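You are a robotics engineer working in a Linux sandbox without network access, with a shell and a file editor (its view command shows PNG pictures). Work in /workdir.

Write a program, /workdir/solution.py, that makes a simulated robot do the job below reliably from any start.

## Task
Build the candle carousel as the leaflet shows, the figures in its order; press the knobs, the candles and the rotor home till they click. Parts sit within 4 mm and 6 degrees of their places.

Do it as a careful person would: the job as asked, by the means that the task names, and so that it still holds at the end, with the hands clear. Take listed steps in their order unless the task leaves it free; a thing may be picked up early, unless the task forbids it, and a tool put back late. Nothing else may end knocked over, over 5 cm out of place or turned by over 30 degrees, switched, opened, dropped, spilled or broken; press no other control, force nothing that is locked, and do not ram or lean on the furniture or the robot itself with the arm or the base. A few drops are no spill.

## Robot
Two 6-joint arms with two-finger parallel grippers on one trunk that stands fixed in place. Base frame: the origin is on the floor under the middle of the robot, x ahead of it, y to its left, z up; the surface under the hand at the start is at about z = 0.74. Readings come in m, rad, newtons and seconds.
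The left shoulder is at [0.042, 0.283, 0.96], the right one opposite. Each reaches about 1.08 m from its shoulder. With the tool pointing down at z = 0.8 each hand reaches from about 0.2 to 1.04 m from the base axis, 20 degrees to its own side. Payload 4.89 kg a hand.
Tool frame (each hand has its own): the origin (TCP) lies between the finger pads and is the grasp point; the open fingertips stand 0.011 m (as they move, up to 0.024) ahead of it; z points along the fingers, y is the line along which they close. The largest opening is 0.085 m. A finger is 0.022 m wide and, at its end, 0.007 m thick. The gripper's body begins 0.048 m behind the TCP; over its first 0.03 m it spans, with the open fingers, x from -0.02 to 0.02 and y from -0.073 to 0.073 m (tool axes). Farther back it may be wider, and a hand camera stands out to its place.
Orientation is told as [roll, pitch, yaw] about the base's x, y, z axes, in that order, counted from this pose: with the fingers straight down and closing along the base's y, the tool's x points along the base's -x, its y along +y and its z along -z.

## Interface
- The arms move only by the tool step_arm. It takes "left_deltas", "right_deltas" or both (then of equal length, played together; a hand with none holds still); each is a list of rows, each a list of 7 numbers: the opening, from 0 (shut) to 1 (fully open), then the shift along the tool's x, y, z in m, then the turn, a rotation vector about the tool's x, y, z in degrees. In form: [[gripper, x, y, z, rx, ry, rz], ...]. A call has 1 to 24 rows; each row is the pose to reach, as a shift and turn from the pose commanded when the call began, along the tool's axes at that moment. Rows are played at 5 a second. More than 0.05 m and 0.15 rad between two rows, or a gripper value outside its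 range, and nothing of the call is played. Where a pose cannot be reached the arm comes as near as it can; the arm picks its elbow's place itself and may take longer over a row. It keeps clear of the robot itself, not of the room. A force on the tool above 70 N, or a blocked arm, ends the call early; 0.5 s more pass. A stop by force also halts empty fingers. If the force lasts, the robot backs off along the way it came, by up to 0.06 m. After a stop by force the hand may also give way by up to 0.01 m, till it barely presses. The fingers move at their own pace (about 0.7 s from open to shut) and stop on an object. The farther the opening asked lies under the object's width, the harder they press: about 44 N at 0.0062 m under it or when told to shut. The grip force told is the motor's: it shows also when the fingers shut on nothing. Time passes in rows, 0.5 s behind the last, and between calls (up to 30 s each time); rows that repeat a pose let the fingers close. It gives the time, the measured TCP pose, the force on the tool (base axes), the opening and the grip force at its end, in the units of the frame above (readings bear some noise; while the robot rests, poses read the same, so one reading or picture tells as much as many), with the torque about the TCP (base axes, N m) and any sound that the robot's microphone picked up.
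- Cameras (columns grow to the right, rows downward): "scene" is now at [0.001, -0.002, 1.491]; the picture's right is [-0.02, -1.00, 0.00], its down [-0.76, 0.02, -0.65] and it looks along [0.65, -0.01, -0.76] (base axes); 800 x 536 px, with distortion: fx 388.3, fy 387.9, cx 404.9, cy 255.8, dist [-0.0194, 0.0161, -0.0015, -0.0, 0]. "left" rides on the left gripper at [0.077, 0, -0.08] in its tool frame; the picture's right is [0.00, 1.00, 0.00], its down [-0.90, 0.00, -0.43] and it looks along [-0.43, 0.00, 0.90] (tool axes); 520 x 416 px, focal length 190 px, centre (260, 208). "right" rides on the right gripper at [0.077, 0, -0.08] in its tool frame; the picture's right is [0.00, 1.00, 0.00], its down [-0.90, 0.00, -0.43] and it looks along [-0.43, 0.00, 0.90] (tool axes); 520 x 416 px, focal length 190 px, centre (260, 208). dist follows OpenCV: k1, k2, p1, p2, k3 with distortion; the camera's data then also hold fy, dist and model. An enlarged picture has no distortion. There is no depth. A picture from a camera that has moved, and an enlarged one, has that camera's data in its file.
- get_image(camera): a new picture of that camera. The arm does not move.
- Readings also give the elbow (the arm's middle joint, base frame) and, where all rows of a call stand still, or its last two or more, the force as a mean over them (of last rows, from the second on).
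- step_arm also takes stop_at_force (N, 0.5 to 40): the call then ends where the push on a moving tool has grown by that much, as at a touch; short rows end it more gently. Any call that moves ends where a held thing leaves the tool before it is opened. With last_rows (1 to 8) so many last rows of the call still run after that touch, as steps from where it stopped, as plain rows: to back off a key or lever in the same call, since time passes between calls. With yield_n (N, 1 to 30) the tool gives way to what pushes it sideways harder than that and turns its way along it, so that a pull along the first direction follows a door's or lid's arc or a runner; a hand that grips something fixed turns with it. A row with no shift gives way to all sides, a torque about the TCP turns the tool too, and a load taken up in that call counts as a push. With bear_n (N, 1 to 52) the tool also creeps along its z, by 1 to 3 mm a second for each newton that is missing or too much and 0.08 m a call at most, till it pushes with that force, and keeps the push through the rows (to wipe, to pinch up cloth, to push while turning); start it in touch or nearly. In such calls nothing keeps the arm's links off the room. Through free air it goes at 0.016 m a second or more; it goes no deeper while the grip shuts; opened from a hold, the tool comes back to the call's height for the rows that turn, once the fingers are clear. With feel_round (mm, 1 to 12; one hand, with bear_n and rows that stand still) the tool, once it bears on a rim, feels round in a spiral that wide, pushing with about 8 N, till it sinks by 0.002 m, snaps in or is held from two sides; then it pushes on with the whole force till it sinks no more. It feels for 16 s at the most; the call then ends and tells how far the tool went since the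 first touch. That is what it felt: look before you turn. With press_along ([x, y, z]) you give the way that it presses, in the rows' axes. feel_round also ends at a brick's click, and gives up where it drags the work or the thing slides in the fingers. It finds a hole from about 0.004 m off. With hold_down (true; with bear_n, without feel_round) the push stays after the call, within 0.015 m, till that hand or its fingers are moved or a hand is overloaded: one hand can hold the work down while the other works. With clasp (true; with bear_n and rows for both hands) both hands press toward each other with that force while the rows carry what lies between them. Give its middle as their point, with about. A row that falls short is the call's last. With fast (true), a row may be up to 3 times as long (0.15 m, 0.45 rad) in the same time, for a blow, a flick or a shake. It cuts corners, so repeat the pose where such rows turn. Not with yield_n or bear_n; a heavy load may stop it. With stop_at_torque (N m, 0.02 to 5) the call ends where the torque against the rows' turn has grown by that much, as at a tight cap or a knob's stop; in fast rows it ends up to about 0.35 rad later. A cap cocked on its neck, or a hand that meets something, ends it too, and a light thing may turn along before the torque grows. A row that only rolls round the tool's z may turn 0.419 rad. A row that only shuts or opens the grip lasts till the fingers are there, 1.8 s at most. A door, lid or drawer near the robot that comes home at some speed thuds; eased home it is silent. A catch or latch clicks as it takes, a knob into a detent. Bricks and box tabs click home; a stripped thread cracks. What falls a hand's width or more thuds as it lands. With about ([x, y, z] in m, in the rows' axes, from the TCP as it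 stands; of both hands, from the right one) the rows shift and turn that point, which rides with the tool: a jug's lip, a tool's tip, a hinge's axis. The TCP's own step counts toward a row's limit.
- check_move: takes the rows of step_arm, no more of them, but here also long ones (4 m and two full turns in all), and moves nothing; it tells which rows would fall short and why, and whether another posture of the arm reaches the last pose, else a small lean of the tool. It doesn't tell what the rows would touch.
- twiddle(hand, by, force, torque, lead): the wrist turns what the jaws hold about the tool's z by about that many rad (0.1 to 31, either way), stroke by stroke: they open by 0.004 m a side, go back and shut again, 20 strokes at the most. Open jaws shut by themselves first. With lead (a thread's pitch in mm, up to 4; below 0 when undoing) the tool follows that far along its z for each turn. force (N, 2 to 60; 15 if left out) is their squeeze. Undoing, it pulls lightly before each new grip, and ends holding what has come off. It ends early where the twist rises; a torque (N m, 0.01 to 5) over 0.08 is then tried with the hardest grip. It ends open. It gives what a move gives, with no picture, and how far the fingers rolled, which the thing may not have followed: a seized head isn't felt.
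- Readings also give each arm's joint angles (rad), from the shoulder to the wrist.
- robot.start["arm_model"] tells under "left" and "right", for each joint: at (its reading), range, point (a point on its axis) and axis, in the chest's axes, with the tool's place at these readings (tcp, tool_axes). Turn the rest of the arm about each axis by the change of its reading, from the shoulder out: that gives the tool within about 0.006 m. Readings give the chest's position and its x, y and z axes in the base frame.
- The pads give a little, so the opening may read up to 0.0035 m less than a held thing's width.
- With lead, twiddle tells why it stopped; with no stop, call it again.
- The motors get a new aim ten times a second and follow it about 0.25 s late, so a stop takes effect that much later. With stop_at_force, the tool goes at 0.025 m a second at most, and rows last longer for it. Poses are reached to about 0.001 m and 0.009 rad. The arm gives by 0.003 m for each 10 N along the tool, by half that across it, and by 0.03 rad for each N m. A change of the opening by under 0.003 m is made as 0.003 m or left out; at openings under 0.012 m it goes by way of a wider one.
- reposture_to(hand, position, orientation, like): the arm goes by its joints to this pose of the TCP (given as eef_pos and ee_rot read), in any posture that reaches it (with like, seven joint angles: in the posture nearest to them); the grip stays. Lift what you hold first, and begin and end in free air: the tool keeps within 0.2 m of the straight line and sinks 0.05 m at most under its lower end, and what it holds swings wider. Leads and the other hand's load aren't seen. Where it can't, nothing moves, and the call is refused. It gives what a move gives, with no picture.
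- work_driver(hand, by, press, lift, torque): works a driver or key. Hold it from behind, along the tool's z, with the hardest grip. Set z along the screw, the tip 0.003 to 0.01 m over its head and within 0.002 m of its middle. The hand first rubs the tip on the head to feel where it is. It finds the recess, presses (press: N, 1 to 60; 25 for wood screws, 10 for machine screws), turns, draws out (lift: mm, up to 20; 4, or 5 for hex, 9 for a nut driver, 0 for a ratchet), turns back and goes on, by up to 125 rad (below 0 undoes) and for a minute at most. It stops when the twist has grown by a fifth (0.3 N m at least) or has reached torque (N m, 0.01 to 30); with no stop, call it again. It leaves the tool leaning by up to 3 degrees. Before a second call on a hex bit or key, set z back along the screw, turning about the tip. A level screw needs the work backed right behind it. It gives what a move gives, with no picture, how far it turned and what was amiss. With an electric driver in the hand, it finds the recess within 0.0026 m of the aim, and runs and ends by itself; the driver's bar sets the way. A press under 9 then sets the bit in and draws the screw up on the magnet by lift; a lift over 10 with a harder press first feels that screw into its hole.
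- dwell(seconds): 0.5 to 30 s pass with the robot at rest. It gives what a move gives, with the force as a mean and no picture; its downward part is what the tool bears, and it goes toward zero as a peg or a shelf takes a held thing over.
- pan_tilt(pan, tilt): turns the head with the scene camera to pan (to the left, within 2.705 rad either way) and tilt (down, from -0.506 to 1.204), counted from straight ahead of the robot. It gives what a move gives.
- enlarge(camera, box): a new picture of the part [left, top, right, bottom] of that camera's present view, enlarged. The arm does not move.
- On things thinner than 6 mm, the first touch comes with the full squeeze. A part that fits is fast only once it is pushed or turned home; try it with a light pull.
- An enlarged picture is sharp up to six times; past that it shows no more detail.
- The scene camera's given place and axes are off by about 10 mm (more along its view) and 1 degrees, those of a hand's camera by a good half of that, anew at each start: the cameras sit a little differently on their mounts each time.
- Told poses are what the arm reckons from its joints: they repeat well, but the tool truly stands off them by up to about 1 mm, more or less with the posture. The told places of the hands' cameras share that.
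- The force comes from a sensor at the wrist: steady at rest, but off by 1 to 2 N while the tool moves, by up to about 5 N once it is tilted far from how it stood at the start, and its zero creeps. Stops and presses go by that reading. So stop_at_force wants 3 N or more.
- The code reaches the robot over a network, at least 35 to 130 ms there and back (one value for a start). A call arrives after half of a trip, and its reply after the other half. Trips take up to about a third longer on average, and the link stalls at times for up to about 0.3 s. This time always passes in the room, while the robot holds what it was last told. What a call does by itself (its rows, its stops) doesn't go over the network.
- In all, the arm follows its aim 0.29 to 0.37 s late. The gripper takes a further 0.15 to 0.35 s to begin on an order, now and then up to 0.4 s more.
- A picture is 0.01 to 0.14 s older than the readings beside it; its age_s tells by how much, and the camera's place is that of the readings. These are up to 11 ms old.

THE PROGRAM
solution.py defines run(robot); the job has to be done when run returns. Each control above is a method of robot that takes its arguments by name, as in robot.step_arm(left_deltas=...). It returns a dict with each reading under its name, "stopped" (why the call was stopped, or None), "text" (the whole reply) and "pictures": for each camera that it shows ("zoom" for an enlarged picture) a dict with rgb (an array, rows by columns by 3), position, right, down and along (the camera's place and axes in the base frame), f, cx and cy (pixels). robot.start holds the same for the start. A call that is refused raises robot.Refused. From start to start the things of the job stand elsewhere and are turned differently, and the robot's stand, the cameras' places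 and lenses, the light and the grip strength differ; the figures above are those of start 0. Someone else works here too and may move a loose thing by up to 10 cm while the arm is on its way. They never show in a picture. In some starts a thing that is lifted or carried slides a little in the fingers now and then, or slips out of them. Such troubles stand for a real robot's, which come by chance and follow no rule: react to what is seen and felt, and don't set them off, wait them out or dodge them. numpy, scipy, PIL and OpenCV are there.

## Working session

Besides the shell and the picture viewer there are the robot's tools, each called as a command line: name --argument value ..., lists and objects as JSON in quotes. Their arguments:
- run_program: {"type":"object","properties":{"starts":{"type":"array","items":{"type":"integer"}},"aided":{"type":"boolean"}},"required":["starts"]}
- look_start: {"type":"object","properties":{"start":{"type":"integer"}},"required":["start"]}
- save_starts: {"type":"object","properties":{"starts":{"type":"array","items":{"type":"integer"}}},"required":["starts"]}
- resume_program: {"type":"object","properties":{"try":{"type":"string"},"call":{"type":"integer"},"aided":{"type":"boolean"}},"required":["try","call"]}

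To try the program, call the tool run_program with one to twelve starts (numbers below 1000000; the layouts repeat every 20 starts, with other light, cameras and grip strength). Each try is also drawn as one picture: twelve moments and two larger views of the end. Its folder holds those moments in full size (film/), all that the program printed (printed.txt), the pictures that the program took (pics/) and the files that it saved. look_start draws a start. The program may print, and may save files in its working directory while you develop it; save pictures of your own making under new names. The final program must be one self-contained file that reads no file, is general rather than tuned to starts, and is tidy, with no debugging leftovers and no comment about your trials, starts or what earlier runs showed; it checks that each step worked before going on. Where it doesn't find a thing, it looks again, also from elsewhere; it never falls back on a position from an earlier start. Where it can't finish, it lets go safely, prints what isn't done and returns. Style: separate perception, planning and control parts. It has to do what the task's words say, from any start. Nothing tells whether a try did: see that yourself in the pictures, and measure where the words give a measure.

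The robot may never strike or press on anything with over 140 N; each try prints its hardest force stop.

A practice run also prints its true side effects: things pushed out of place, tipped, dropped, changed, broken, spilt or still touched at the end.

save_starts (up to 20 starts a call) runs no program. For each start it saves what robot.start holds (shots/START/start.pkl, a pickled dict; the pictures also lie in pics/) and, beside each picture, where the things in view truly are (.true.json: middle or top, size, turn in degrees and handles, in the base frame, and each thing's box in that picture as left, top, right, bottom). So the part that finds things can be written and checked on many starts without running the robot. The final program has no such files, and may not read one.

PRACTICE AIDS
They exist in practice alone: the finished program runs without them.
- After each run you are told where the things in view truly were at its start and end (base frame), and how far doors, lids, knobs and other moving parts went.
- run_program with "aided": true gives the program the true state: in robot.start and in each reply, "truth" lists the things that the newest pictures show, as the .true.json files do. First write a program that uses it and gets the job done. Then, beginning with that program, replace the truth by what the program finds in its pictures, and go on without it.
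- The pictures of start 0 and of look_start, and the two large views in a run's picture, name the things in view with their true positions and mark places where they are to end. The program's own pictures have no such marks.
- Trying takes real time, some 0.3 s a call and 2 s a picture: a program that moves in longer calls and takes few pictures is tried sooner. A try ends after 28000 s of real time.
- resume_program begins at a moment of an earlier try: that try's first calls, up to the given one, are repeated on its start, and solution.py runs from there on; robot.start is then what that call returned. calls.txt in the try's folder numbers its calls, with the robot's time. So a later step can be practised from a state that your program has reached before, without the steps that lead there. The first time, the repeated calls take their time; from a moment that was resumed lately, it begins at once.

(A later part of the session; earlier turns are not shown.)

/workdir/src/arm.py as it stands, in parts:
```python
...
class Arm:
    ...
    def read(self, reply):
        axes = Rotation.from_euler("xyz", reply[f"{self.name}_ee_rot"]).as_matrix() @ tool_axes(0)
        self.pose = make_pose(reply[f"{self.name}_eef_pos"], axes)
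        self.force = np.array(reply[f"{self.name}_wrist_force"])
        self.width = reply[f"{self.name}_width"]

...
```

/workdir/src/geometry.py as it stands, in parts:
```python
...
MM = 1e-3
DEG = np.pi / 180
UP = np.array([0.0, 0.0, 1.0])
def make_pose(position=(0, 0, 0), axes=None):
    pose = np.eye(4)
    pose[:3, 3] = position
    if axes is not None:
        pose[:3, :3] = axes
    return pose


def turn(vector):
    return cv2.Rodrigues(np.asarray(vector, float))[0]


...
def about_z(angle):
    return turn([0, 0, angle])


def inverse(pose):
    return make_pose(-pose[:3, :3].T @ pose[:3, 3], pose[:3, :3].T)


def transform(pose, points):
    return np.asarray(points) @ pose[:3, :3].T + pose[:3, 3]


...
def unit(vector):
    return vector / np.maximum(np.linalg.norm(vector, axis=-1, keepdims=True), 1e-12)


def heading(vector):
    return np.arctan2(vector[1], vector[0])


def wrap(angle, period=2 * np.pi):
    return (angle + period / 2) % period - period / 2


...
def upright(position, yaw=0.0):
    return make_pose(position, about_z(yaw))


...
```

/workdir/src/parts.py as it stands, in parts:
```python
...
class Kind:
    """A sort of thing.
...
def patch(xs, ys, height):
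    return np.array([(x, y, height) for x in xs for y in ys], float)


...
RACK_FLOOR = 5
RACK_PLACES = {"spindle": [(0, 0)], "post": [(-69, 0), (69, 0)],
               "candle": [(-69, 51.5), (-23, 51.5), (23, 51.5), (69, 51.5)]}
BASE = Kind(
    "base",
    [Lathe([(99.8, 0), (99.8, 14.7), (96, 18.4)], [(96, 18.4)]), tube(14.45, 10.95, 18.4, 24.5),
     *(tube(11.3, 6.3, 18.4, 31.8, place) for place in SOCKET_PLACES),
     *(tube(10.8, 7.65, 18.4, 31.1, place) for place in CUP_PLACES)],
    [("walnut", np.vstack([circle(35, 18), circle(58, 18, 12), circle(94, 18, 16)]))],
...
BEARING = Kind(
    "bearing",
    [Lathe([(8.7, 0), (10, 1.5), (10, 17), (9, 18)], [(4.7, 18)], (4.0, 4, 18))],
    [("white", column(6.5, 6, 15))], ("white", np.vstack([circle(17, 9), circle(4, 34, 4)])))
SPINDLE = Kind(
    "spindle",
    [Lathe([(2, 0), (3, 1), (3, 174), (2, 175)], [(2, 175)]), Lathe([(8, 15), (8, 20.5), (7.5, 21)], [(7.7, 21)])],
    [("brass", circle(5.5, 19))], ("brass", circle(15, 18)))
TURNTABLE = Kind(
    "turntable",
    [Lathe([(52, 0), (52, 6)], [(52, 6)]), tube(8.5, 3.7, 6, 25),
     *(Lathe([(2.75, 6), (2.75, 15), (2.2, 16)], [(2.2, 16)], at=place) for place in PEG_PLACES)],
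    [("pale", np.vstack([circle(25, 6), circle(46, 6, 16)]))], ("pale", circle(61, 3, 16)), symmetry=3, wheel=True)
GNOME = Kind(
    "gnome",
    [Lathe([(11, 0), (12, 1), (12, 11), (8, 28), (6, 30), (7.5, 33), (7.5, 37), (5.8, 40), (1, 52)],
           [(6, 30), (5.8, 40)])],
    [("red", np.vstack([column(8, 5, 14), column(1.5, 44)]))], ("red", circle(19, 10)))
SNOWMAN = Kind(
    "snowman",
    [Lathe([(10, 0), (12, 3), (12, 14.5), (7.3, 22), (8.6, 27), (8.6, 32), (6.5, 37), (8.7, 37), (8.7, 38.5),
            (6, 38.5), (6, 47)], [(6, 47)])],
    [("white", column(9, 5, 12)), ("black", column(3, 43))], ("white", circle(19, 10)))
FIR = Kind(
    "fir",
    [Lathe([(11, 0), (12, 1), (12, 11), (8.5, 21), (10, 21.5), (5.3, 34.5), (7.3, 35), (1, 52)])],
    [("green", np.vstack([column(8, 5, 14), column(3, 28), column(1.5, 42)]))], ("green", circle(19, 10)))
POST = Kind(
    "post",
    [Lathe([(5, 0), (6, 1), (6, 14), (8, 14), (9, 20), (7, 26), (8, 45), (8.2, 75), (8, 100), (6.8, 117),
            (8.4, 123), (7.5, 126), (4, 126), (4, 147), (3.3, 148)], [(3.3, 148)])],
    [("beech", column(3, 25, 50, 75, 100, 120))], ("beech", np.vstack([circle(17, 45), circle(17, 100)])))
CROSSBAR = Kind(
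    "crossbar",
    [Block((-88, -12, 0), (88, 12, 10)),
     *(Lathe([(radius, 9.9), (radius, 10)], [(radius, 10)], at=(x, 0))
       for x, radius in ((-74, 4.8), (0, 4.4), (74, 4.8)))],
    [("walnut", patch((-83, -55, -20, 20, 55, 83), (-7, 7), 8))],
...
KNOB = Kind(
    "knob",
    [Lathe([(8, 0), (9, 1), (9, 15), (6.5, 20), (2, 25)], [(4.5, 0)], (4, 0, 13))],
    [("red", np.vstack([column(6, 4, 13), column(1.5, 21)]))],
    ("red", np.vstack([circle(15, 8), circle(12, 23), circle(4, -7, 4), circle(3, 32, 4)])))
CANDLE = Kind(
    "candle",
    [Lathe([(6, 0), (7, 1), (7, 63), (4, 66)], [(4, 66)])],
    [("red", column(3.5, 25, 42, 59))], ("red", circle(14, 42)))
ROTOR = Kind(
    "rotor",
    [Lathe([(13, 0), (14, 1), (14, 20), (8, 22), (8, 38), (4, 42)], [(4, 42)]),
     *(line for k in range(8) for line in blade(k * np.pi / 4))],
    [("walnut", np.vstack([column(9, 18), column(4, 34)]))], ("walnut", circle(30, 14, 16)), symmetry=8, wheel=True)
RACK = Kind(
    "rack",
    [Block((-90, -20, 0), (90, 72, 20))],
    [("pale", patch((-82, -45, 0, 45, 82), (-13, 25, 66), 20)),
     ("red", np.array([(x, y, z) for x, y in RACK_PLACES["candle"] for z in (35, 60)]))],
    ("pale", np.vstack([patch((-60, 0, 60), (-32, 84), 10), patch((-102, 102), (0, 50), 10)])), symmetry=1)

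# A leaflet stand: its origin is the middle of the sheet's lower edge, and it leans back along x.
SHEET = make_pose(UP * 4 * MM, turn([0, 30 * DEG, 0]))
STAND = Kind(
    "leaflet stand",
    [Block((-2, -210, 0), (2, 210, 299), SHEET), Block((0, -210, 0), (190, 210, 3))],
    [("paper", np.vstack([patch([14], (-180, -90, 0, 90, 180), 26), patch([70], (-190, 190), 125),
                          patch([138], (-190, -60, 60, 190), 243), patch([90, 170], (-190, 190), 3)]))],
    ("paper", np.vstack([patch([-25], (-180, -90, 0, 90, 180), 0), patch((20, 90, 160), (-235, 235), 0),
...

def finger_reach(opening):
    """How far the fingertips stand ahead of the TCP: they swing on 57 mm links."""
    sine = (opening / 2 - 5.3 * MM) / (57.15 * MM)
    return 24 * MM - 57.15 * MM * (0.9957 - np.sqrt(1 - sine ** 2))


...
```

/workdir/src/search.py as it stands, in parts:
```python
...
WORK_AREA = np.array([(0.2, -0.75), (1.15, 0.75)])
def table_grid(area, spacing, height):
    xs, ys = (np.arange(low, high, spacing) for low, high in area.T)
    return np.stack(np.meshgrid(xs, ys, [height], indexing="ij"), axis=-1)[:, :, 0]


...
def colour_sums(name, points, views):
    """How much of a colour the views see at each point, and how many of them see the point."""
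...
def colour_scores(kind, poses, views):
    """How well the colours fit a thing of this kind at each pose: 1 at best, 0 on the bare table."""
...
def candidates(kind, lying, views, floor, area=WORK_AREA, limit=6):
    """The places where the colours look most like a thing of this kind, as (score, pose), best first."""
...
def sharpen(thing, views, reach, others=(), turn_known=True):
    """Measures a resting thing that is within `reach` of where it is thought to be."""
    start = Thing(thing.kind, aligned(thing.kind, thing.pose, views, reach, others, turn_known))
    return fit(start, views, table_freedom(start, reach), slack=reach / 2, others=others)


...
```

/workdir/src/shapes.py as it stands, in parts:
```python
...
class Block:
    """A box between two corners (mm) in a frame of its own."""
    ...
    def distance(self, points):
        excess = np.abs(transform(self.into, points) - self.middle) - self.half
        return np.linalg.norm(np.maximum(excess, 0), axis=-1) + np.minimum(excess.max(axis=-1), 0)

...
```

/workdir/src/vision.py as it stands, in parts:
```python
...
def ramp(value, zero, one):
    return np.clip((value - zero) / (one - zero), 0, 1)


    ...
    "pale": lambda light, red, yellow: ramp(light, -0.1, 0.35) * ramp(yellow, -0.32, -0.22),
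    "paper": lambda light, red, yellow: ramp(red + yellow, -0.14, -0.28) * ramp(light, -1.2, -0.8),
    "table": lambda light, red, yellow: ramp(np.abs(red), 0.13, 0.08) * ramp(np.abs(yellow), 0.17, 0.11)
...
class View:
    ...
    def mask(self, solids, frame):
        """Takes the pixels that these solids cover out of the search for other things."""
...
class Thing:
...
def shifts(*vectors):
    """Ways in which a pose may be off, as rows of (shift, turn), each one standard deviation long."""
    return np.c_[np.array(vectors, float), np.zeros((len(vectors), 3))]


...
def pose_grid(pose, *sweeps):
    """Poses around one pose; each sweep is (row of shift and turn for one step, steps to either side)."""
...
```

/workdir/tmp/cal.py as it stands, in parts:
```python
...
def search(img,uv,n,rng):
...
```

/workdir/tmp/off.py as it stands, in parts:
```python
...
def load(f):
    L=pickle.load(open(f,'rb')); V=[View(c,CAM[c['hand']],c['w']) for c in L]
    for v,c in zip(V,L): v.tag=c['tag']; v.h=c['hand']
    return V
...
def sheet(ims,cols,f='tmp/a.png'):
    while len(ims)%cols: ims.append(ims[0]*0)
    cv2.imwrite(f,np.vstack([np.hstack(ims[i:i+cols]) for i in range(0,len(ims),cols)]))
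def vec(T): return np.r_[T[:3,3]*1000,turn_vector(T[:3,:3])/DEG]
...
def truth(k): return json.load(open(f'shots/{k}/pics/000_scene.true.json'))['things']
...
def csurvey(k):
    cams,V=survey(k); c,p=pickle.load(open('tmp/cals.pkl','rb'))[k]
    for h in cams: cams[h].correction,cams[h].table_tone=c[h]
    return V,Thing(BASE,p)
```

View /workdir/tmp/a.png

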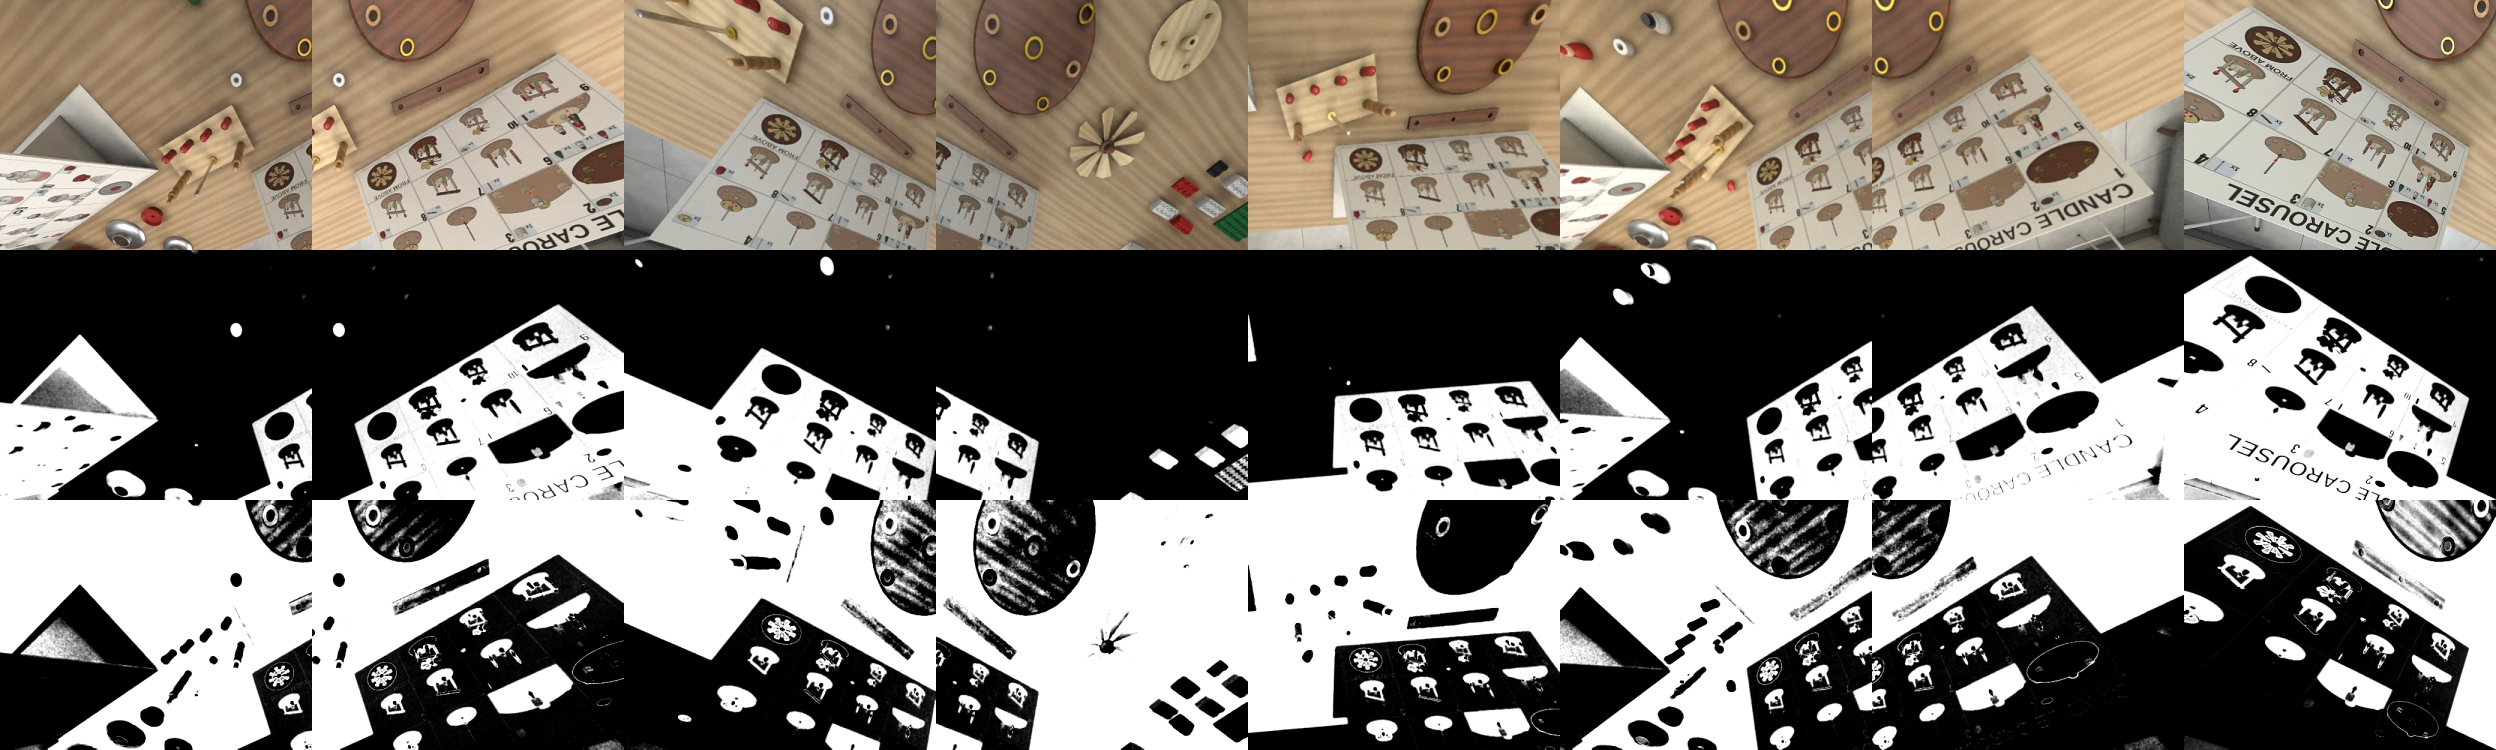

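```bash
cd /workdir; python - <<'EOF'
p='src/parts.py'; t=open(p).read()
a=t.index('    [("paper", np.vstack'); b=t.index('def finger_reach')
t=t[:a]+'''    [("paper", np.vstack([patch([8], (-198, -100, 0, 100, 198), 18), patch([45], (-198, 198), 82),
                          patch([90], (-198, 198), 160), patch([143], (-198, -60, 60, 198), 252),
                          patch((90, 178), (-198, 198), 3)]))],
    ("paper", np.vstack([patch([-14], (-190, -100, 0, 100, 190), 0), patch((15, 90, 170), (-224, 224), 0),
                         patch([45], (-224, 224), 82), patch([90], (-224, 224), 160),
                         patch([157], (-150, 150), 276)])), symmetry=1)
STAND_REVERSED = upright((0.19, 0, 0), np.pi)


'''+t[b:]
open(p,'w').write(t)
p='src/vision.py'; t=open(p).read()
t=t.replace('''    "paper": lambda light, red, yellow: ramp(red + yellow, -0.14, -0.28) * ramp(light, -1.2, -0.8),''','''    "paper": lambda light, red, yellow: ndimage.binary_fill_holes((red + yellow < -0.18) & (light > -1.2)),''')
open(p,'w').write(t)
p='src/search.py'; t=open(p).read()
t+='''

def find_stands(views, floor):
    """The leaflet stands, whichever way they face."""
    found, stands = [], []
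    for _, rough in candidates(STAND, False, views, floor, limit=5):
        for pose in (rough, rough @ STAND_REVERSED):
            for step in (12 * MM, 4 * MM):
                sweeps = np.vstack([shifts((step, 0, 0), (0, step, 0)), np.r_[0, 0, 0, UP * step / STAND.radius]])
                poses = pose_grid(pose, *((row, 3) for row in sweeps))
                pose = poses[colour_scores(STAND, poses, views).argmax()]
            found.append(sharpen(Thing(STAND, pose), views, 12 * MM))
    for stand in sorted(found, key=lambda stand: -stand.quality):
        if stand.quality > 0.8 and all(np.linalg.norm((stand.middle - other.middle)[:2]) > 0.3 for other in stands):
            stands.append(stand)
    return stands
'''
open(p,'w').write(t)
EOF
cat > tmp/t10.py <<'EOF'
exec(open('tmp/off.py').read())
from search import *
out={}
for k in range(20):
    V,b=csurvey(k); t=time.time()
    for v in V: v.mask(BASE.solids,b.pose)
    S=find_stands(V,.74); out[k]=[s.pose for s in S]
    print(k,'%.1f'%(time.time()-t),*[' | q%.2f %4.0f %4.0f %6.1f'%(r.quality,*vec(r.pose)[:2],heading(r.pose[:3,0])/DEG) for r in S])
pickle.dump(out,open('tmp/stands.pkl','wb'))
EOF
python tmp/t10.py
```

```text
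0 3.6  | q0.94  819   71   -0.0  | q0.88  712 -538 -179.8
1 3.5  | q0.94  818   70   -0.1  | q0.92  710 -539 -180.0
2 3.5  | q0.83  810 -641  179.9
3 3.5  | q0.89  878   63    1.1  | q0.83  761 -540 -179.9
4 3.4  | q0.96  868  680    0.0  | q0.89  877  -88    1.2
5 3.3  | q0.93  803  -62   -1.1
6 3.3  | q0.96  868  -80    0.1  | q0.82  761 -689 -179.9
7 3.5  | q0.95  874  -36    0.3  | q0.84  761 -640 -179.9
8 3.6  | q0.91  381  -62 -178.4
9 3.5  | q0.94  873   -6   -1.2  | q0.88  760 -590 -179.9
10 3.5  | q0.93  869   21    0.1  | q0.88  761 -589  180.0
11 3.4  | q0.95  869  679   -0.0  | q0.89  868  -80   -0.1
12 3.4  | q0.97  918  -30    0.0  | q0.84  811 -639  180.0
13 3.3  | q0.90  872   74    0.4  | q0.81  762 -539 -179.8
14 3.6  | q0.87  818  681    0.1
15 3.6  | q0.92  827   76    0.3  | q0.87  710 -539 -180.0
16 3.4  | q0.93  819  -29   -0.0
17 3.7  | q0.94  928  -40    0.1  | q0.85  810 -637  180.0
18 3.6  | q0.85  711 -537 -179.9  | q0.82  820   72    0.1
19 3.4  | q0.90  882  -68   -0.2  | q0.82  762 -642  180.0
```

```bash
cd /workdir; cat > tmp/t11.py <<'EOF'
exec(open('tmp/off.py').read())
from search import *
ims=[]
for k in (2,4,5,8,11,14,16):
    V,b=csurvey(k); print(k)
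    for v in V: v.mask(BASE.solids,b.pose)
    for sc, rough in candidates(STAND, False, V, .74, limit=5):
        s='  %.2f'%sc
        for pose in (rough, rough @ STAND_REVERSED):
            for step in (12 * MM, 4 * MM):
                sweeps = np.vstack([shifts((step, 0, 0), (0, step, 0)), np.r_[0, 0, 0, UP * step / STAND.radius]])
                poses = pose_grid(pose, *((row, 3) for row in sweeps))
                pose = poses[colour_scores(STAND, poses, V).argmax()]
            r=sharpen(Thing(STAND, pose), V, 12 * MM)
            s+=' | c%.2f %4.0f %4.0f c%.2f q%.2f %4.0f %4.0f %6.1f'%(colour_scores(STAND,pose[None],V)[0],*vec(pose)[:2],colour_scores(STAND,r.pose[None],V)[0],r.quality,*vec(r.pose)[:2],heading(r.pose[:3,0])/DEG)
        if sc>.36: print(s)
EOF
python tmp/t11.py
```

```text
2
  0.39 | c0.47  920  -38 c0.41 q0.74  928  -28    1.1 | c0.11 1078  -22 c0.06 q0.36 1077  -18 -175.3
4
  0.48 | c0.52  876  -98 c0.47 q0.89  877  -88    1.2 | c0.24 1030 -110 c0.19 q0.38 1035 -102  172.9
5
  0.61 | c0.62  796  -66 c0.58 q0.93  803  -62   -1.1 | c0.28  982  -70 c0.24 q0.54  992  -65  178.9
8
  0.46 | c0.50  380  -58 c0.43 q0.91  381  -62 -178.4 | c0.24  210  -64 c0.09 q0.35  197  -72    5.4
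  0.36 | c0.39  488  438 c0.37 q0.25  491  445    1.9 | c0.32  682  442 c0.28 q0.38  679  449  179.9
11
  0.42 | c0.57  860  -82 c0.48 q0.89  868  -80   -0.1 | c0.25 1014 -106 c0.17 q0.28 1007  -97  172.2
14
  0.51 | c0.57  812  -82 c0.54 q0.77  819  -81   -0.1 | c0.19  986  -82 c0.13 q0.40 1000  -82  178.9
16
  0.55 | c0.58  812  -38 c0.51 q0.93  819  -29   -0.0 | c0.16  986  -30 c0.06 q0.34  998  -33  176.8
```

```bash
cd /workdir; python - <<'EOF'
p='src/parts.py'; t=open(p).read()
a=t.index('# A leaflet stand'); b=t.index('def finger_reach')
t=t[:a]+'''# A leaflet stand: a plate, and a sheet that leans back along x from the plate's front edge.
STAND_PLATE = Block((-95, -210, 0), (95, 210, 3))
STAND_SHEET = Block((-2, -210, 0), (2, 210, 299), make_pose((-95 * MM, 0, 4 * MM), turn([0, 30 * DEG, 0])))
STAND = Kind("leaflet stand", [STAND_PLATE, STAND_SHEET], [], symmetry=1)


'''+t[b:]
open(p,'w').write(t)
p='src/search.py'; t=open(p).read()
t=t[:t.index('def find_stands')]+'''def find_stands(views, floor):
    """The leaflet stands: oblongs of paper on the table, with a sheet that leans one way or the other."""
    spacing = 6 * MM
    grid = table_grid(WORK_AREA + [(-0.15, -0.3), (0.1, 0.3)], spacing, floor)
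    total, count = colour_sums("paper", grid, views)
    paper = (total >= 0.85 * count).astype(np.float32)
    yaws, scores = np.arange(0, np.pi, 3 * DEG), []
    local = np.stack(np.mgrid[-44:45, -44:45], axis=-1) * spacing
    for yaw in yaws:
        outside = (np.abs(local @ about_z(yaw)[:2, :2]) - STAND_PLATE.half[:2]).max(axis=-1)
        plate, border = outside < 0, (outside > 0) & (outside < 15 * MM)
        scores.append(cv2.filter2D(paper, -1, 2 * plate / plate.sum() - border / border.sum()) - 1)
    best_yaw, scores, stands = yaws[np.argmax(scores, axis=0)], np.max(scores, axis=0), []
    for _ in range(6):
        cell = np.unravel_index(scores.argmax(), scores.shape)
        if scores[cell] < 0.4:
            break
        facings = [sharpen(Thing(STAND, upright(grid[cell], best_yaw[cell] + half)), views, 15 * MM)
                   for half in (0, np.pi)]
        print('   %.2f'%scores[cell],[round(f.quality,2) for f in facings],grid[cell])
        stands.append(max(facings, key=lambda stand: stand.quality))
        scores[np.linalg.norm(grid - grid[cell], axis=-1) < 0.3] = 0
    return [stand for stand in stands if stand.quality > 0.65]
'''
open(p,'w').write(t)
EOF
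python tmp/t10.py | cut -c1-150 | awk '/^   /{printf "%s;",$0;next}{print ""; print}' | sed 's/np.float64//g; s/ 0.74\]/]/g; s/  */ /g'
```

```text
 0.57 [(0.5), (0.63)] [0.05 0.18]; 0.50 [(0.59), (0.88)] [ 0.61 -0.54 ]; 0.50 [(0.94), (0.57)] [0.91 0.07]; 0.41 [(0.43), (0.45)] [ 1.11 -0.59 ];
0 1.7 | q0.88 617 -539 -179.8 | q0.94 914 70 -0.0
 0.49 [(0.94), (0.56)] [0.91 0.07]; 0.43 [(0.64), (0.92)] [ 0.61 -0.54 ]; 0.41 [(0.91), (0.78)] [0.91 0.83]; 0.40 [(0.42), (0.4)] [ 1.11 -0.56 ];
1 1.5 | q0.94 913 70 -0.1 | q0.92 615 -539 -180.0 | q0.91 914 830 0.0
 0.60 [(0.68), (0.83)] [ 0.71 -0.64 ]; 0.46 [(0.99), (0.93)] [1.02 0.73]; 0.44 [(0.26), (0.18)] [0.26 0.29]; 0.44 [(0.39), (0.48)] [ 0.73 -0.99 ]; 0.42 [(0.42), (0.29)] [ 0.22 -0.5 ];
2 1.5 | q0.83 715 -641 179.9 | q0.99 1017 729 -0.0
 0.60 [(0.58), (0.83)] [ 0.66 -0.54 ]; 0.47 [(0.88), (0.55)] [0.97 0.06]; 0.47 [(0.93), (0.88)] [0.96 0.83]; 0.41 [(0.36), (0.41)] [ 0.67 -0.84 ];
3 1.5 | q0.83 666 -540 -179.9 | q0.88 973 64 1.1 | q0.93 963 831 0.1
 0.46 [(0.89), (0.54)] [ 0.97 -0.08 ]; 0.42 [(0.43), (0.2)] [ 0.05 -0.18 ];
4 1.0 | q0.89 972 -86 1.2
 0.54 [(0.68), (0.81)] [ 0.61 -0.64 ]; 0.52 [(0.93), (0.54)] [ 0.9 -0.06 ]; 0.46 [(0.92), (0.75)] [0.91 0.73]; 0.41 [(0.39), (0.42)] [ 1.11 -0.6 ];
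5 1.5 | q0.81 616 -640 179.9 | q0.93 898 -64 -1.1 | q0.92 913 730 0.2
 0.55 [(0.96), (0.57)] [ 0.96 -0.08 ]; 0.42 [(0.45), (0.45)] [ 1.24 -0.29 ];
6 1.0 | q0.96 963 -80 0.1
 0.54 [(0.95), (0.55)] [ 0.97 -0.03 ]; 0.46 [(0.53), (0.61)] [0.05 0.06]; 0.43 [(0.95), (0.79)] [0.96 0.73]; 0.42 [(0.63), (0.84)] [ 0.66 -0.64 ];
7 1.5 | q0.95 969 -35 0.3 | q0.95 963 729 0.1 | q0.84 666 -640 -180.0
 0.46 [(0.86), (0.69)] [0.58 0.54];
8 0.8 | q0.86 586 539 -0.1
 0.64 [(0.62), (0.88)] [ 0.66 -0.59 ]; 0.53 [(0.94), (0.53)] [ 0.97 -0.01 ]; 0.48 [(0.93), (0.81)] [0.96 0.78]; 0.45 [(0.54), (0.57)] [0.18 0.29]; 0.41 [(0.45), (0.42)] [ 1.16 -0.44 ];
9 1.8 | q0.88 665 -590 -179.9 | q0.94 968 -8 -1.2 | q0.93 964 780 -0.0
 0.63 [(0.64), (0.88)] [ 0.66 -0.59 ]; 0.55 [(0.93), (0.52)] [0.96 0.02]; 0.51 [(0.94), (0.77)] [0.96 0.78]; 0.41 [(0.57), (0.49)] [ 1.16 -0.59 ];
10 1.5 | q0.88 666 -589 180.0 | q0.93 964 21 0.1 | q0.94 963 780 0.0
 0.56 [(0.9), (0.53)] [ 0.96 -0.08 ]; 0.45 [(0.61), (0.79)] [ 0.66 -0.7 ]; 0.44 [(0.49), (0.54)] [ 0.05 -0.17 ]; 0.43 [(0.37), (0.37)] [ 1.24 -0.29 ]; 0.43 [(0.59), (0.65)] [ 1.16 -0.62 ]; 0.42 [(0.95), (0.76)] [0.96 0.68];
11 1.8 | q0.90 963 -80 -0.1 | q0.79 664 -690 -180.0 | q0.65 1154 -597 -179.9 | q0.95 964 679 -0.0
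 0.60 [(0.69), (0.84)] [ 0.72 -0.64 ]; 0.50 [(0.51), (0.3)] [ 0.23 -0.46 ]; 0.49 [(0.97), (0.58)] [ 1.02 -0.03 ]; 0.45 [(0.47), (0.34)] [0.22 0.46]; 0.44 [(0.99), (0.92)] [1.01 0.73];
12 1.7 | q0.84 716 -639 180.0 | q0.97 1013 -30 0.0 | q0.99 1014 730 0.1
 0.56 [(0.28), (0.34)] [ 0.67 -0.76 ]; 0.50 [(0.89), (0.74)] [0.96 0.83]; 0.49 [(0.9), (0.51)] [0.97 0.07];
13 1.2 | q0.89 962 828 -0.1 | q0.90 967 75 0.4
 0.52 [(0.7), (0.84)] [ 0.61 -0.69 ]; 0.46 [(0.42), (0.47)] [0.05 0.1 ]; 0.45 [(0.76), (0.57)] [ 0.91 -0.08 ]; 0.42 [(0.74), (0.72)] [ 1.11 -0.59 ]; 0.40 [(0.07), (0.17)] [0.21 0.7 ];
14 1.6 | q0.84 615 -691 -179.9 | q0.76 914 -81 -0.1 | q0.74 1112 -596 0.4
 0.51 [(0.92), (0.51)] [0.92 0.07]; 0.47 [(0.63), (0.87)] [ 0.61 -0.54 ]; 0.46 [(0.5), (0.58)] [ 0.05 -0.16 ]; 0.45 [(0.89), (0.78)] [0.91 0.83]; 0.40 [(0.64), (0.66)] [ 1.11 -0.54 ];
15 1.8 | q0.92 922 76 0.3 | q0.87 615 -539 -180.0 | q0.89 915 829 -0.0 | q0.66 1117 -534 -179.9
 0.57 [(0.73), (0.85)] [ 0.61 -0.64 ]; 0.54 [(0.93), (0.56)] [ 0.91 -0.03 ]; 0.45 [(0.91), (0.78)] [0.91 0.73]; 0.41 [(0.64), (0.6)] [ 1.11 -0.58 ];
16 1.6 | q0.85 615 -639 -180.0 | q0.93 914 -29 -0.0 | q0.91 915 731 -0.0
 0.67 [(0.69), (0.85)] [ 0.72 -0.64 ]; 0.50 [(0.42), (0.33)] [ 0.23 -0.46 ]; 0.48 [(0.57), (0.41)] [0.22 0.29]; 0.45 [(0.99), (0.93)] [1.01 0.73]; 0.40 [(0.48), (0.44)] [0.22 0.59];
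17 1.7 | q0.85 715 -637 180.0 | q0.99 1014 731 -0.0
 0.60 [(0.47), (0.55)] [0.05 0.07]; 0.48 [(0.28), (0.41)] [ 0.61 -0.73 ]; 0.46 [(0.83), (0.51)] [0.91 0.07]; 0.41 [(0.4), (0.45)] [ 1.11 -0.58 ];
18 1.7 | q0.83 915 72 0.1
 0.43 [(0.91), (0.56)] [ 0.97 -0.07 ]; 0.43 [(0.93), (0.76)] [0.96 0.73];
19 1.1 | q0.91 977 -68 -0.2 | q0.93 965 730 0.0
```

```bash
cd /workdir; cat > tmp/t11.py <<'EOF'
exec(open('tmp/off.py').read())
from search import *
ims=[]
for k in (0,2,4,6,8,13,17,18):
    V,b=csurvey(k)
    grid = table_grid(WORK_AREA + [(-0.15, -0.3), (0.1, 0.3)], .004, .74)
    total, count = colour_sums("paper", grid, V)
    im=np.dstack([np.where(count>0,total/np.maximum(count,1)*255,100),(total>=.85*count)*255*(count>0),(total>=.85*count)*255*(count>0)]).astype(np.uint8)[::-1,::-1].copy(); cv2.putText(im,str(k),(4,16),0,.6,(0,0,255),2); ims.append(im)
sheet(ims,4)
EOF
python tmp/t11.py
```

```text
(no output)
```

View /workdir/tmp/a.png

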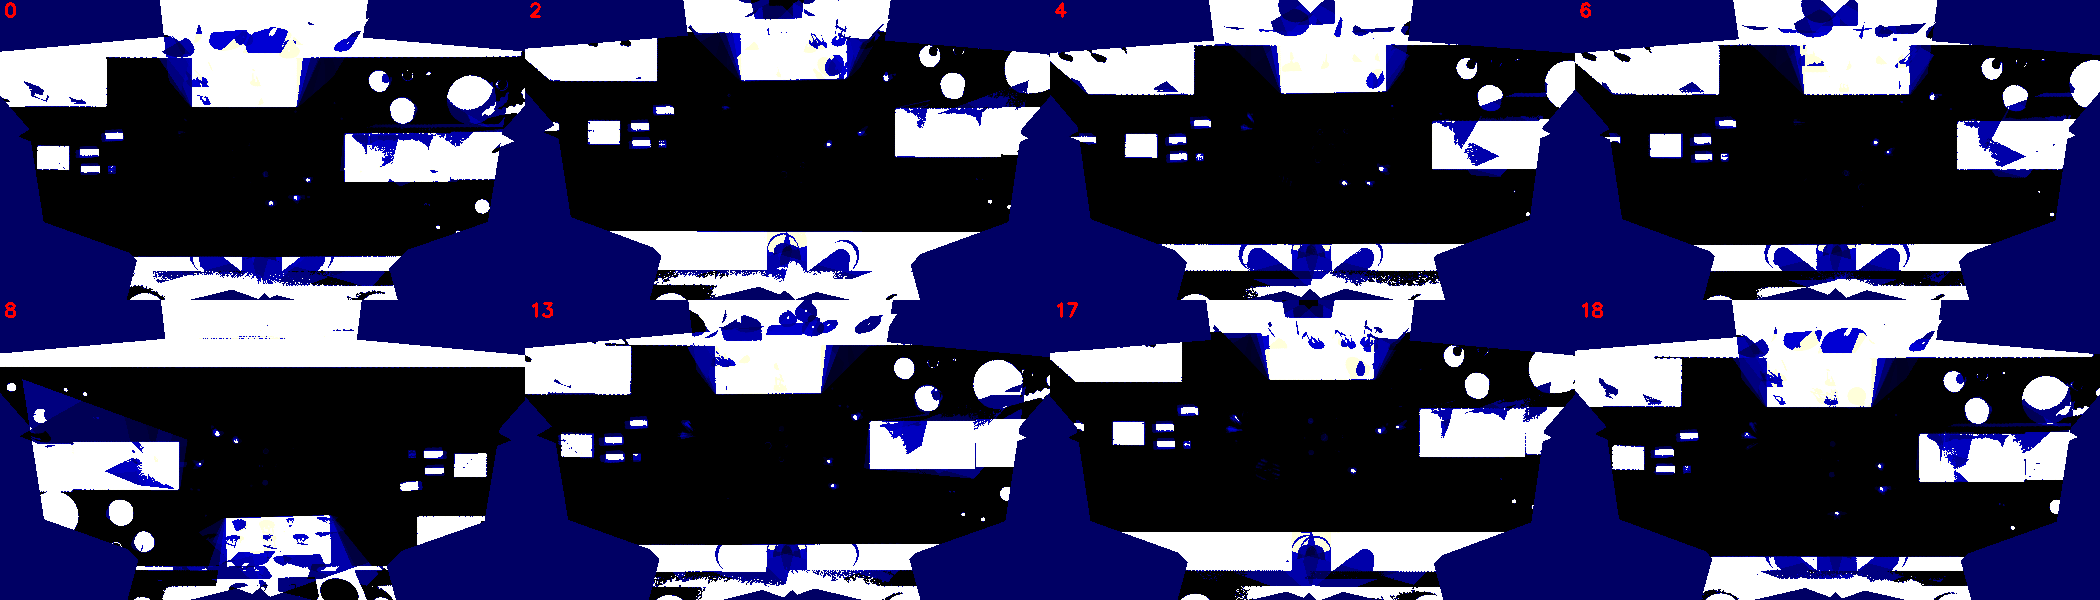

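```bash
cd /workdir; python - <<'EOF'
p='src/search.py'; t=open(p).read()
t=t[:t.index('def find_stands')]+'''def table_top(views, floor):
    """A grid over the table's plane, and which of its points are on the table."""
    grid = table_grid(WORK_AREA + [(-0.1, -0.25), (0.1, 0.25)], 5 * MM, floor)
    total, count = colour_sums("table", grid, views)
    labels, _ = ndimage.label(ndimage.binary_opening(total > 0.6 * count + 0.1, iterations=2))
    bare = labels == np.bincount(labels[labels > 0]).argmax()
    hull = cv2.convexHull(cv2.findNonZero(bare.astype(np.uint8)))
    return grid, cv2.fillConvexPoly(np.zeros(bare.shape, np.uint8), hull, 1) > 0


def find_stands(views, grid, on_table):
    """The leaflet stands: oblongs of paper on the table, with a sheet that leans one way or the other."""
    total, count = colour_sums("paper", grid, views)
    paper = ndimage.binary_opening(ndimage.binary_fill_holes((total > 0.6 * count) & on_table), np.ones((9, 9)))
    found, stands = [], []
    for contour in cv2.findContours(paper.astype(np.uint8), cv2.RETR_EXTERNAL, cv2.CHAIN_APPROX_NONE)[0]:
        columns, rows = cv2.approxPolyDP(contour, 2.5, True)[:, 0].T
        corners = grid[rows, columns]
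        for start, end in zip(corners, np.roll(corners, 1, axis=0)):
            if np.linalg.norm(end - start) < 0.15:
                continue
            for corner, other, side in itertools.product((start, end), (start, end), (-1, 1)):
                along = unit(other - corner)
                middle = corner + STAND_PLATE.half[1] * along + STAND_PLATE.half[0] * side * np.cross(UP, along)
                pose = upright(middle, heading(along) + np.pi / 2)
                covered = STAND_PLATE.distance(transform(inverse(pose), grid[::3, ::3])) < 1 * MM
                if along.any() and covered.any() and paper[::3, ::3][covered].mean() > 0.6:
                    found += [sharpen(Thing(STAND, pose @ upright((0, 0, 0), half)), views, 15 * MM)
                              for half in (0, np.pi)]
    for stand in sorted(found, key=lambda stand: -stand.quality):
        if stand.quality > 0.65 and all(np.linalg.norm(stand.middle - other.middle) > 0.4 for other in stands):
            stands.append(stand)
    return stands
'''
open(p,'w').write(t)
EOF
sed -i 's/find_stands(V,.74)/find_stands(V,*table_top(V,.74))/' tmp/t10.py; python tmp/t10.py
```

```text
0 3.3  | q0.94  914   70   -0.0  | q0.88  617 -539 -179.8
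1 3.3  | q0.94  913   70   -0.1  | q0.92  615 -539 -180.0
2 3.0  | q0.83  715 -641  179.9  | q0.77 1022  -27    1.0
3 3.2  | q0.89  973   64    1.1  | q0.83  666 -540 -179.9
4 3.9  | q0.96  963  681   -0.0  | q0.89  972  -86    1.2  | q0.78  667 -689 -179.9
5 3.1  | q0.93  898  -64   -1.1  | q0.81  616 -640  179.9
6 3.8  | q0.96  963  -80    0.1  | q0.95  963  679    0.0  | q0.83  666 -689 -179.9
7 3.1  | q0.95  969  -35    0.3  | q0.84  666 -640 -180.0
8 3.7  | q0.91  286  -65 -178.4  | q0.86  586  539   -0.1
9 3.5  | q0.94  968   -8   -1.2  | q0.88  665 -590 -179.9
10 3.0  | q0.93  964   21    0.1  | q0.88  666 -589  180.0
11 3.6  | q0.95  964  679   -0.0  | q0.90  963  -80   -0.1  | q0.79  664 -690  180.0
12 2.9  | q0.97 1013  -30    0.0  | q0.84  716 -639  180.0
13 3.6  | q0.90  967   75    0.4  | q0.81  667 -540 -179.8
14 3.8  | q0.87  913  681    0.0  | q0.84  615 -691 -179.9  | q0.78  914  -81   -0.0
15 3.1  | q0.92  922   76    0.3  | q0.87  615 -539 -180.0
16 2.9  | q0.93  914  -29   -0.0  | q0.85  615 -639 -180.0
17 3.0  | q0.94 1023  -40    0.1  | q0.85  715 -637  180.0
18 3.1  | q0.85  616 -537 -179.9  | q0.83  915   72    0.1
19 2.8  | q0.90  977  -68   -0.2  | q0.82  667 -642  180.0
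```

```bash
cd /workdir; cat > tmp/t12.py <<'EOF'
exec(open('tmp/off.py').read())
from search import *
SS=pickle.load(open('tmp/stands.pkl','rb'))
N={RACK:'spindle',TURNTABLE:'turntable',ROTOR:'rotor',CROSSBAR:'crossbar',FIR:'fir',SNOWMAN:'snowman',GNOME:'gnome',BEARING:'bearing',KNOB:'knob'}
R={k:[] for k in N}; TT={k:0 for k in N}
for k in range(20):
    V,b=csurvey(k); tr=truth(k)
    known=[b]+[Thing(STAND,p) for p in SS[k]]
    for v in V:
        for t in known: v.mask(t.kind.solids,t.pose)
    for kind,nm in N.items():
        t0=time.time()
        T=[t for t in tr if t['name'].endswith(nm)]; good=[]; bad=[(0,0)]
        new=[]
        for sc,p in candidates(kind,kind is KNOB,V,.74,limit=len(T)+3):
            r=sharpen(Thing(kind,p),V,max(6*MM,kind.radius/7),known[1:],turn_known=False)
            e=min(((r.middle-t['centre'])[:2]*1000 for t in T),key=np.linalg.norm) if T else [99,99]
            if np.linalg.norm(e)<8:
                t=min(T,key=lambda t:np.linalg.norm((r.middle-t['centre'])[:2]))
                ye=wrap(heading(r.pose[:3,2 if kind is KNOB else 0])/DEG-t['yaw'],360/max(1,kind.symmetry)) if kind.symmetry or kind is KNOB else 0
                good.append((sc,r.quality,np.linalg.norm(e),abs(ye))); new.append(r)
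            else: bad.append((sc,r.quality))
        if len(good)<len(T) or not T: print('MISS',k,kind.name,len(T),np.round(good,2),np.round(bad,2).tolist())
        R[kind]+=[(k,*g,*max(bad,key=lambda b:b[0]*b[1])) for g in good]; TT[kind]+=time.time()-t0
        if kind is RACK and new:
            new+=[Thing(kk,new[0].pose@upright(np.r_[pl,RACK_FLOOR]*MM)) for kk in(SPINDLE,POST,CANDLE) for pl in RACK_PLACES[kk.name]]
        for t in new:
            for v in V: v.mask(t.kind.solids,t.pose)
for kind,r in R.items():
    r=np.array(r); m=r[:,1]*r[:,2]-r[:,5]*r[:,6]
    print(kind.name,len(r),'t %.1f'%(TT[kind]/20),'min',r[:,1:3].min(0),'med',np.median(r[:,1:],0),'max',r[:,3:].max(0),'worst',r[m.argmin()])
EOF
time python tmp/t12.py
```

```text
rack 20 t 6.2 min [0.43 0.82] med [0.55 0.9  1.16 0.19 0.21 0.56] max [2.45 0.57 0.26 0.64] worst [13.    0.49  0.82  1.    0.13  0.21  0.64]
turntable 20 t 3.5 min [0.52 0.8 ] med [0.58 0.85 0.91 0.22 0.29 0.44] max [2.48 1.03 0.32 0.48] worst [1.   0.52 0.85 0.37 0.11 0.29 0.45]
rotor 20 t 2.0 min [0.85 0.75] med [0.91 0.91 0.99 0.23 0.67 0.31] max [2.49 0.78 0.76 0.48] worst [2.   0.92 0.75 2.49 0.02 0.6  0.3 ]
crossbar 20 t 1.3 min [0.7  0.84] med [0.88 0.9  0.83 0.2  0.33 0.51] max [1.84 0.43 0.42 0.63] worst [13.    0.7   0.9   0.82  0.15  0.38  0.55]
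fir 20 t 0.7 min [0.72 0.61] med [0.81 0.74 0.81 0.   0.52 0.65] max [2.64 0.   0.64 0.73] worst [17.    0.72  0.77  1.6   0.    0.62  0.73]
snowman 20 t 1.5 min [0.61 0.72] med [0.68 0.78 1.13 0.   0.49 0.61] max [2.24 0.   0.59 0.77] worst [3.   0.66 0.72 1.2  0.   0.51 0.68]
gnome 20 t 0.6 min [0.65 0.73] med [0.75 0.83 0.92 0.   0.62 0.52] max [2.34 0.   0.79 0.72] worst [6.   0.65 0.73 0.14 0.   0.56 0.55]
bearing 20 t 0.7 min [0.68 0.76] med [0.73 0.85 0.94 0.   0.57 0.77] max [1.94 0.   0.61 0.83] worst [15.    0.68  0.81  1.02  0.    0.59  0.72]
knob 40 t 1.8 min [0.68 0.67] med [0.75 0.92 1.16 7.64 0.54 0.78] max [  3.7  175.19   0.57   0.9 ] worst [  1.     0.72   0.67   2.15 166.52   0.55   0.79]
real	6m10.207s
user	5m58.495s
sys	0m1.561s
```

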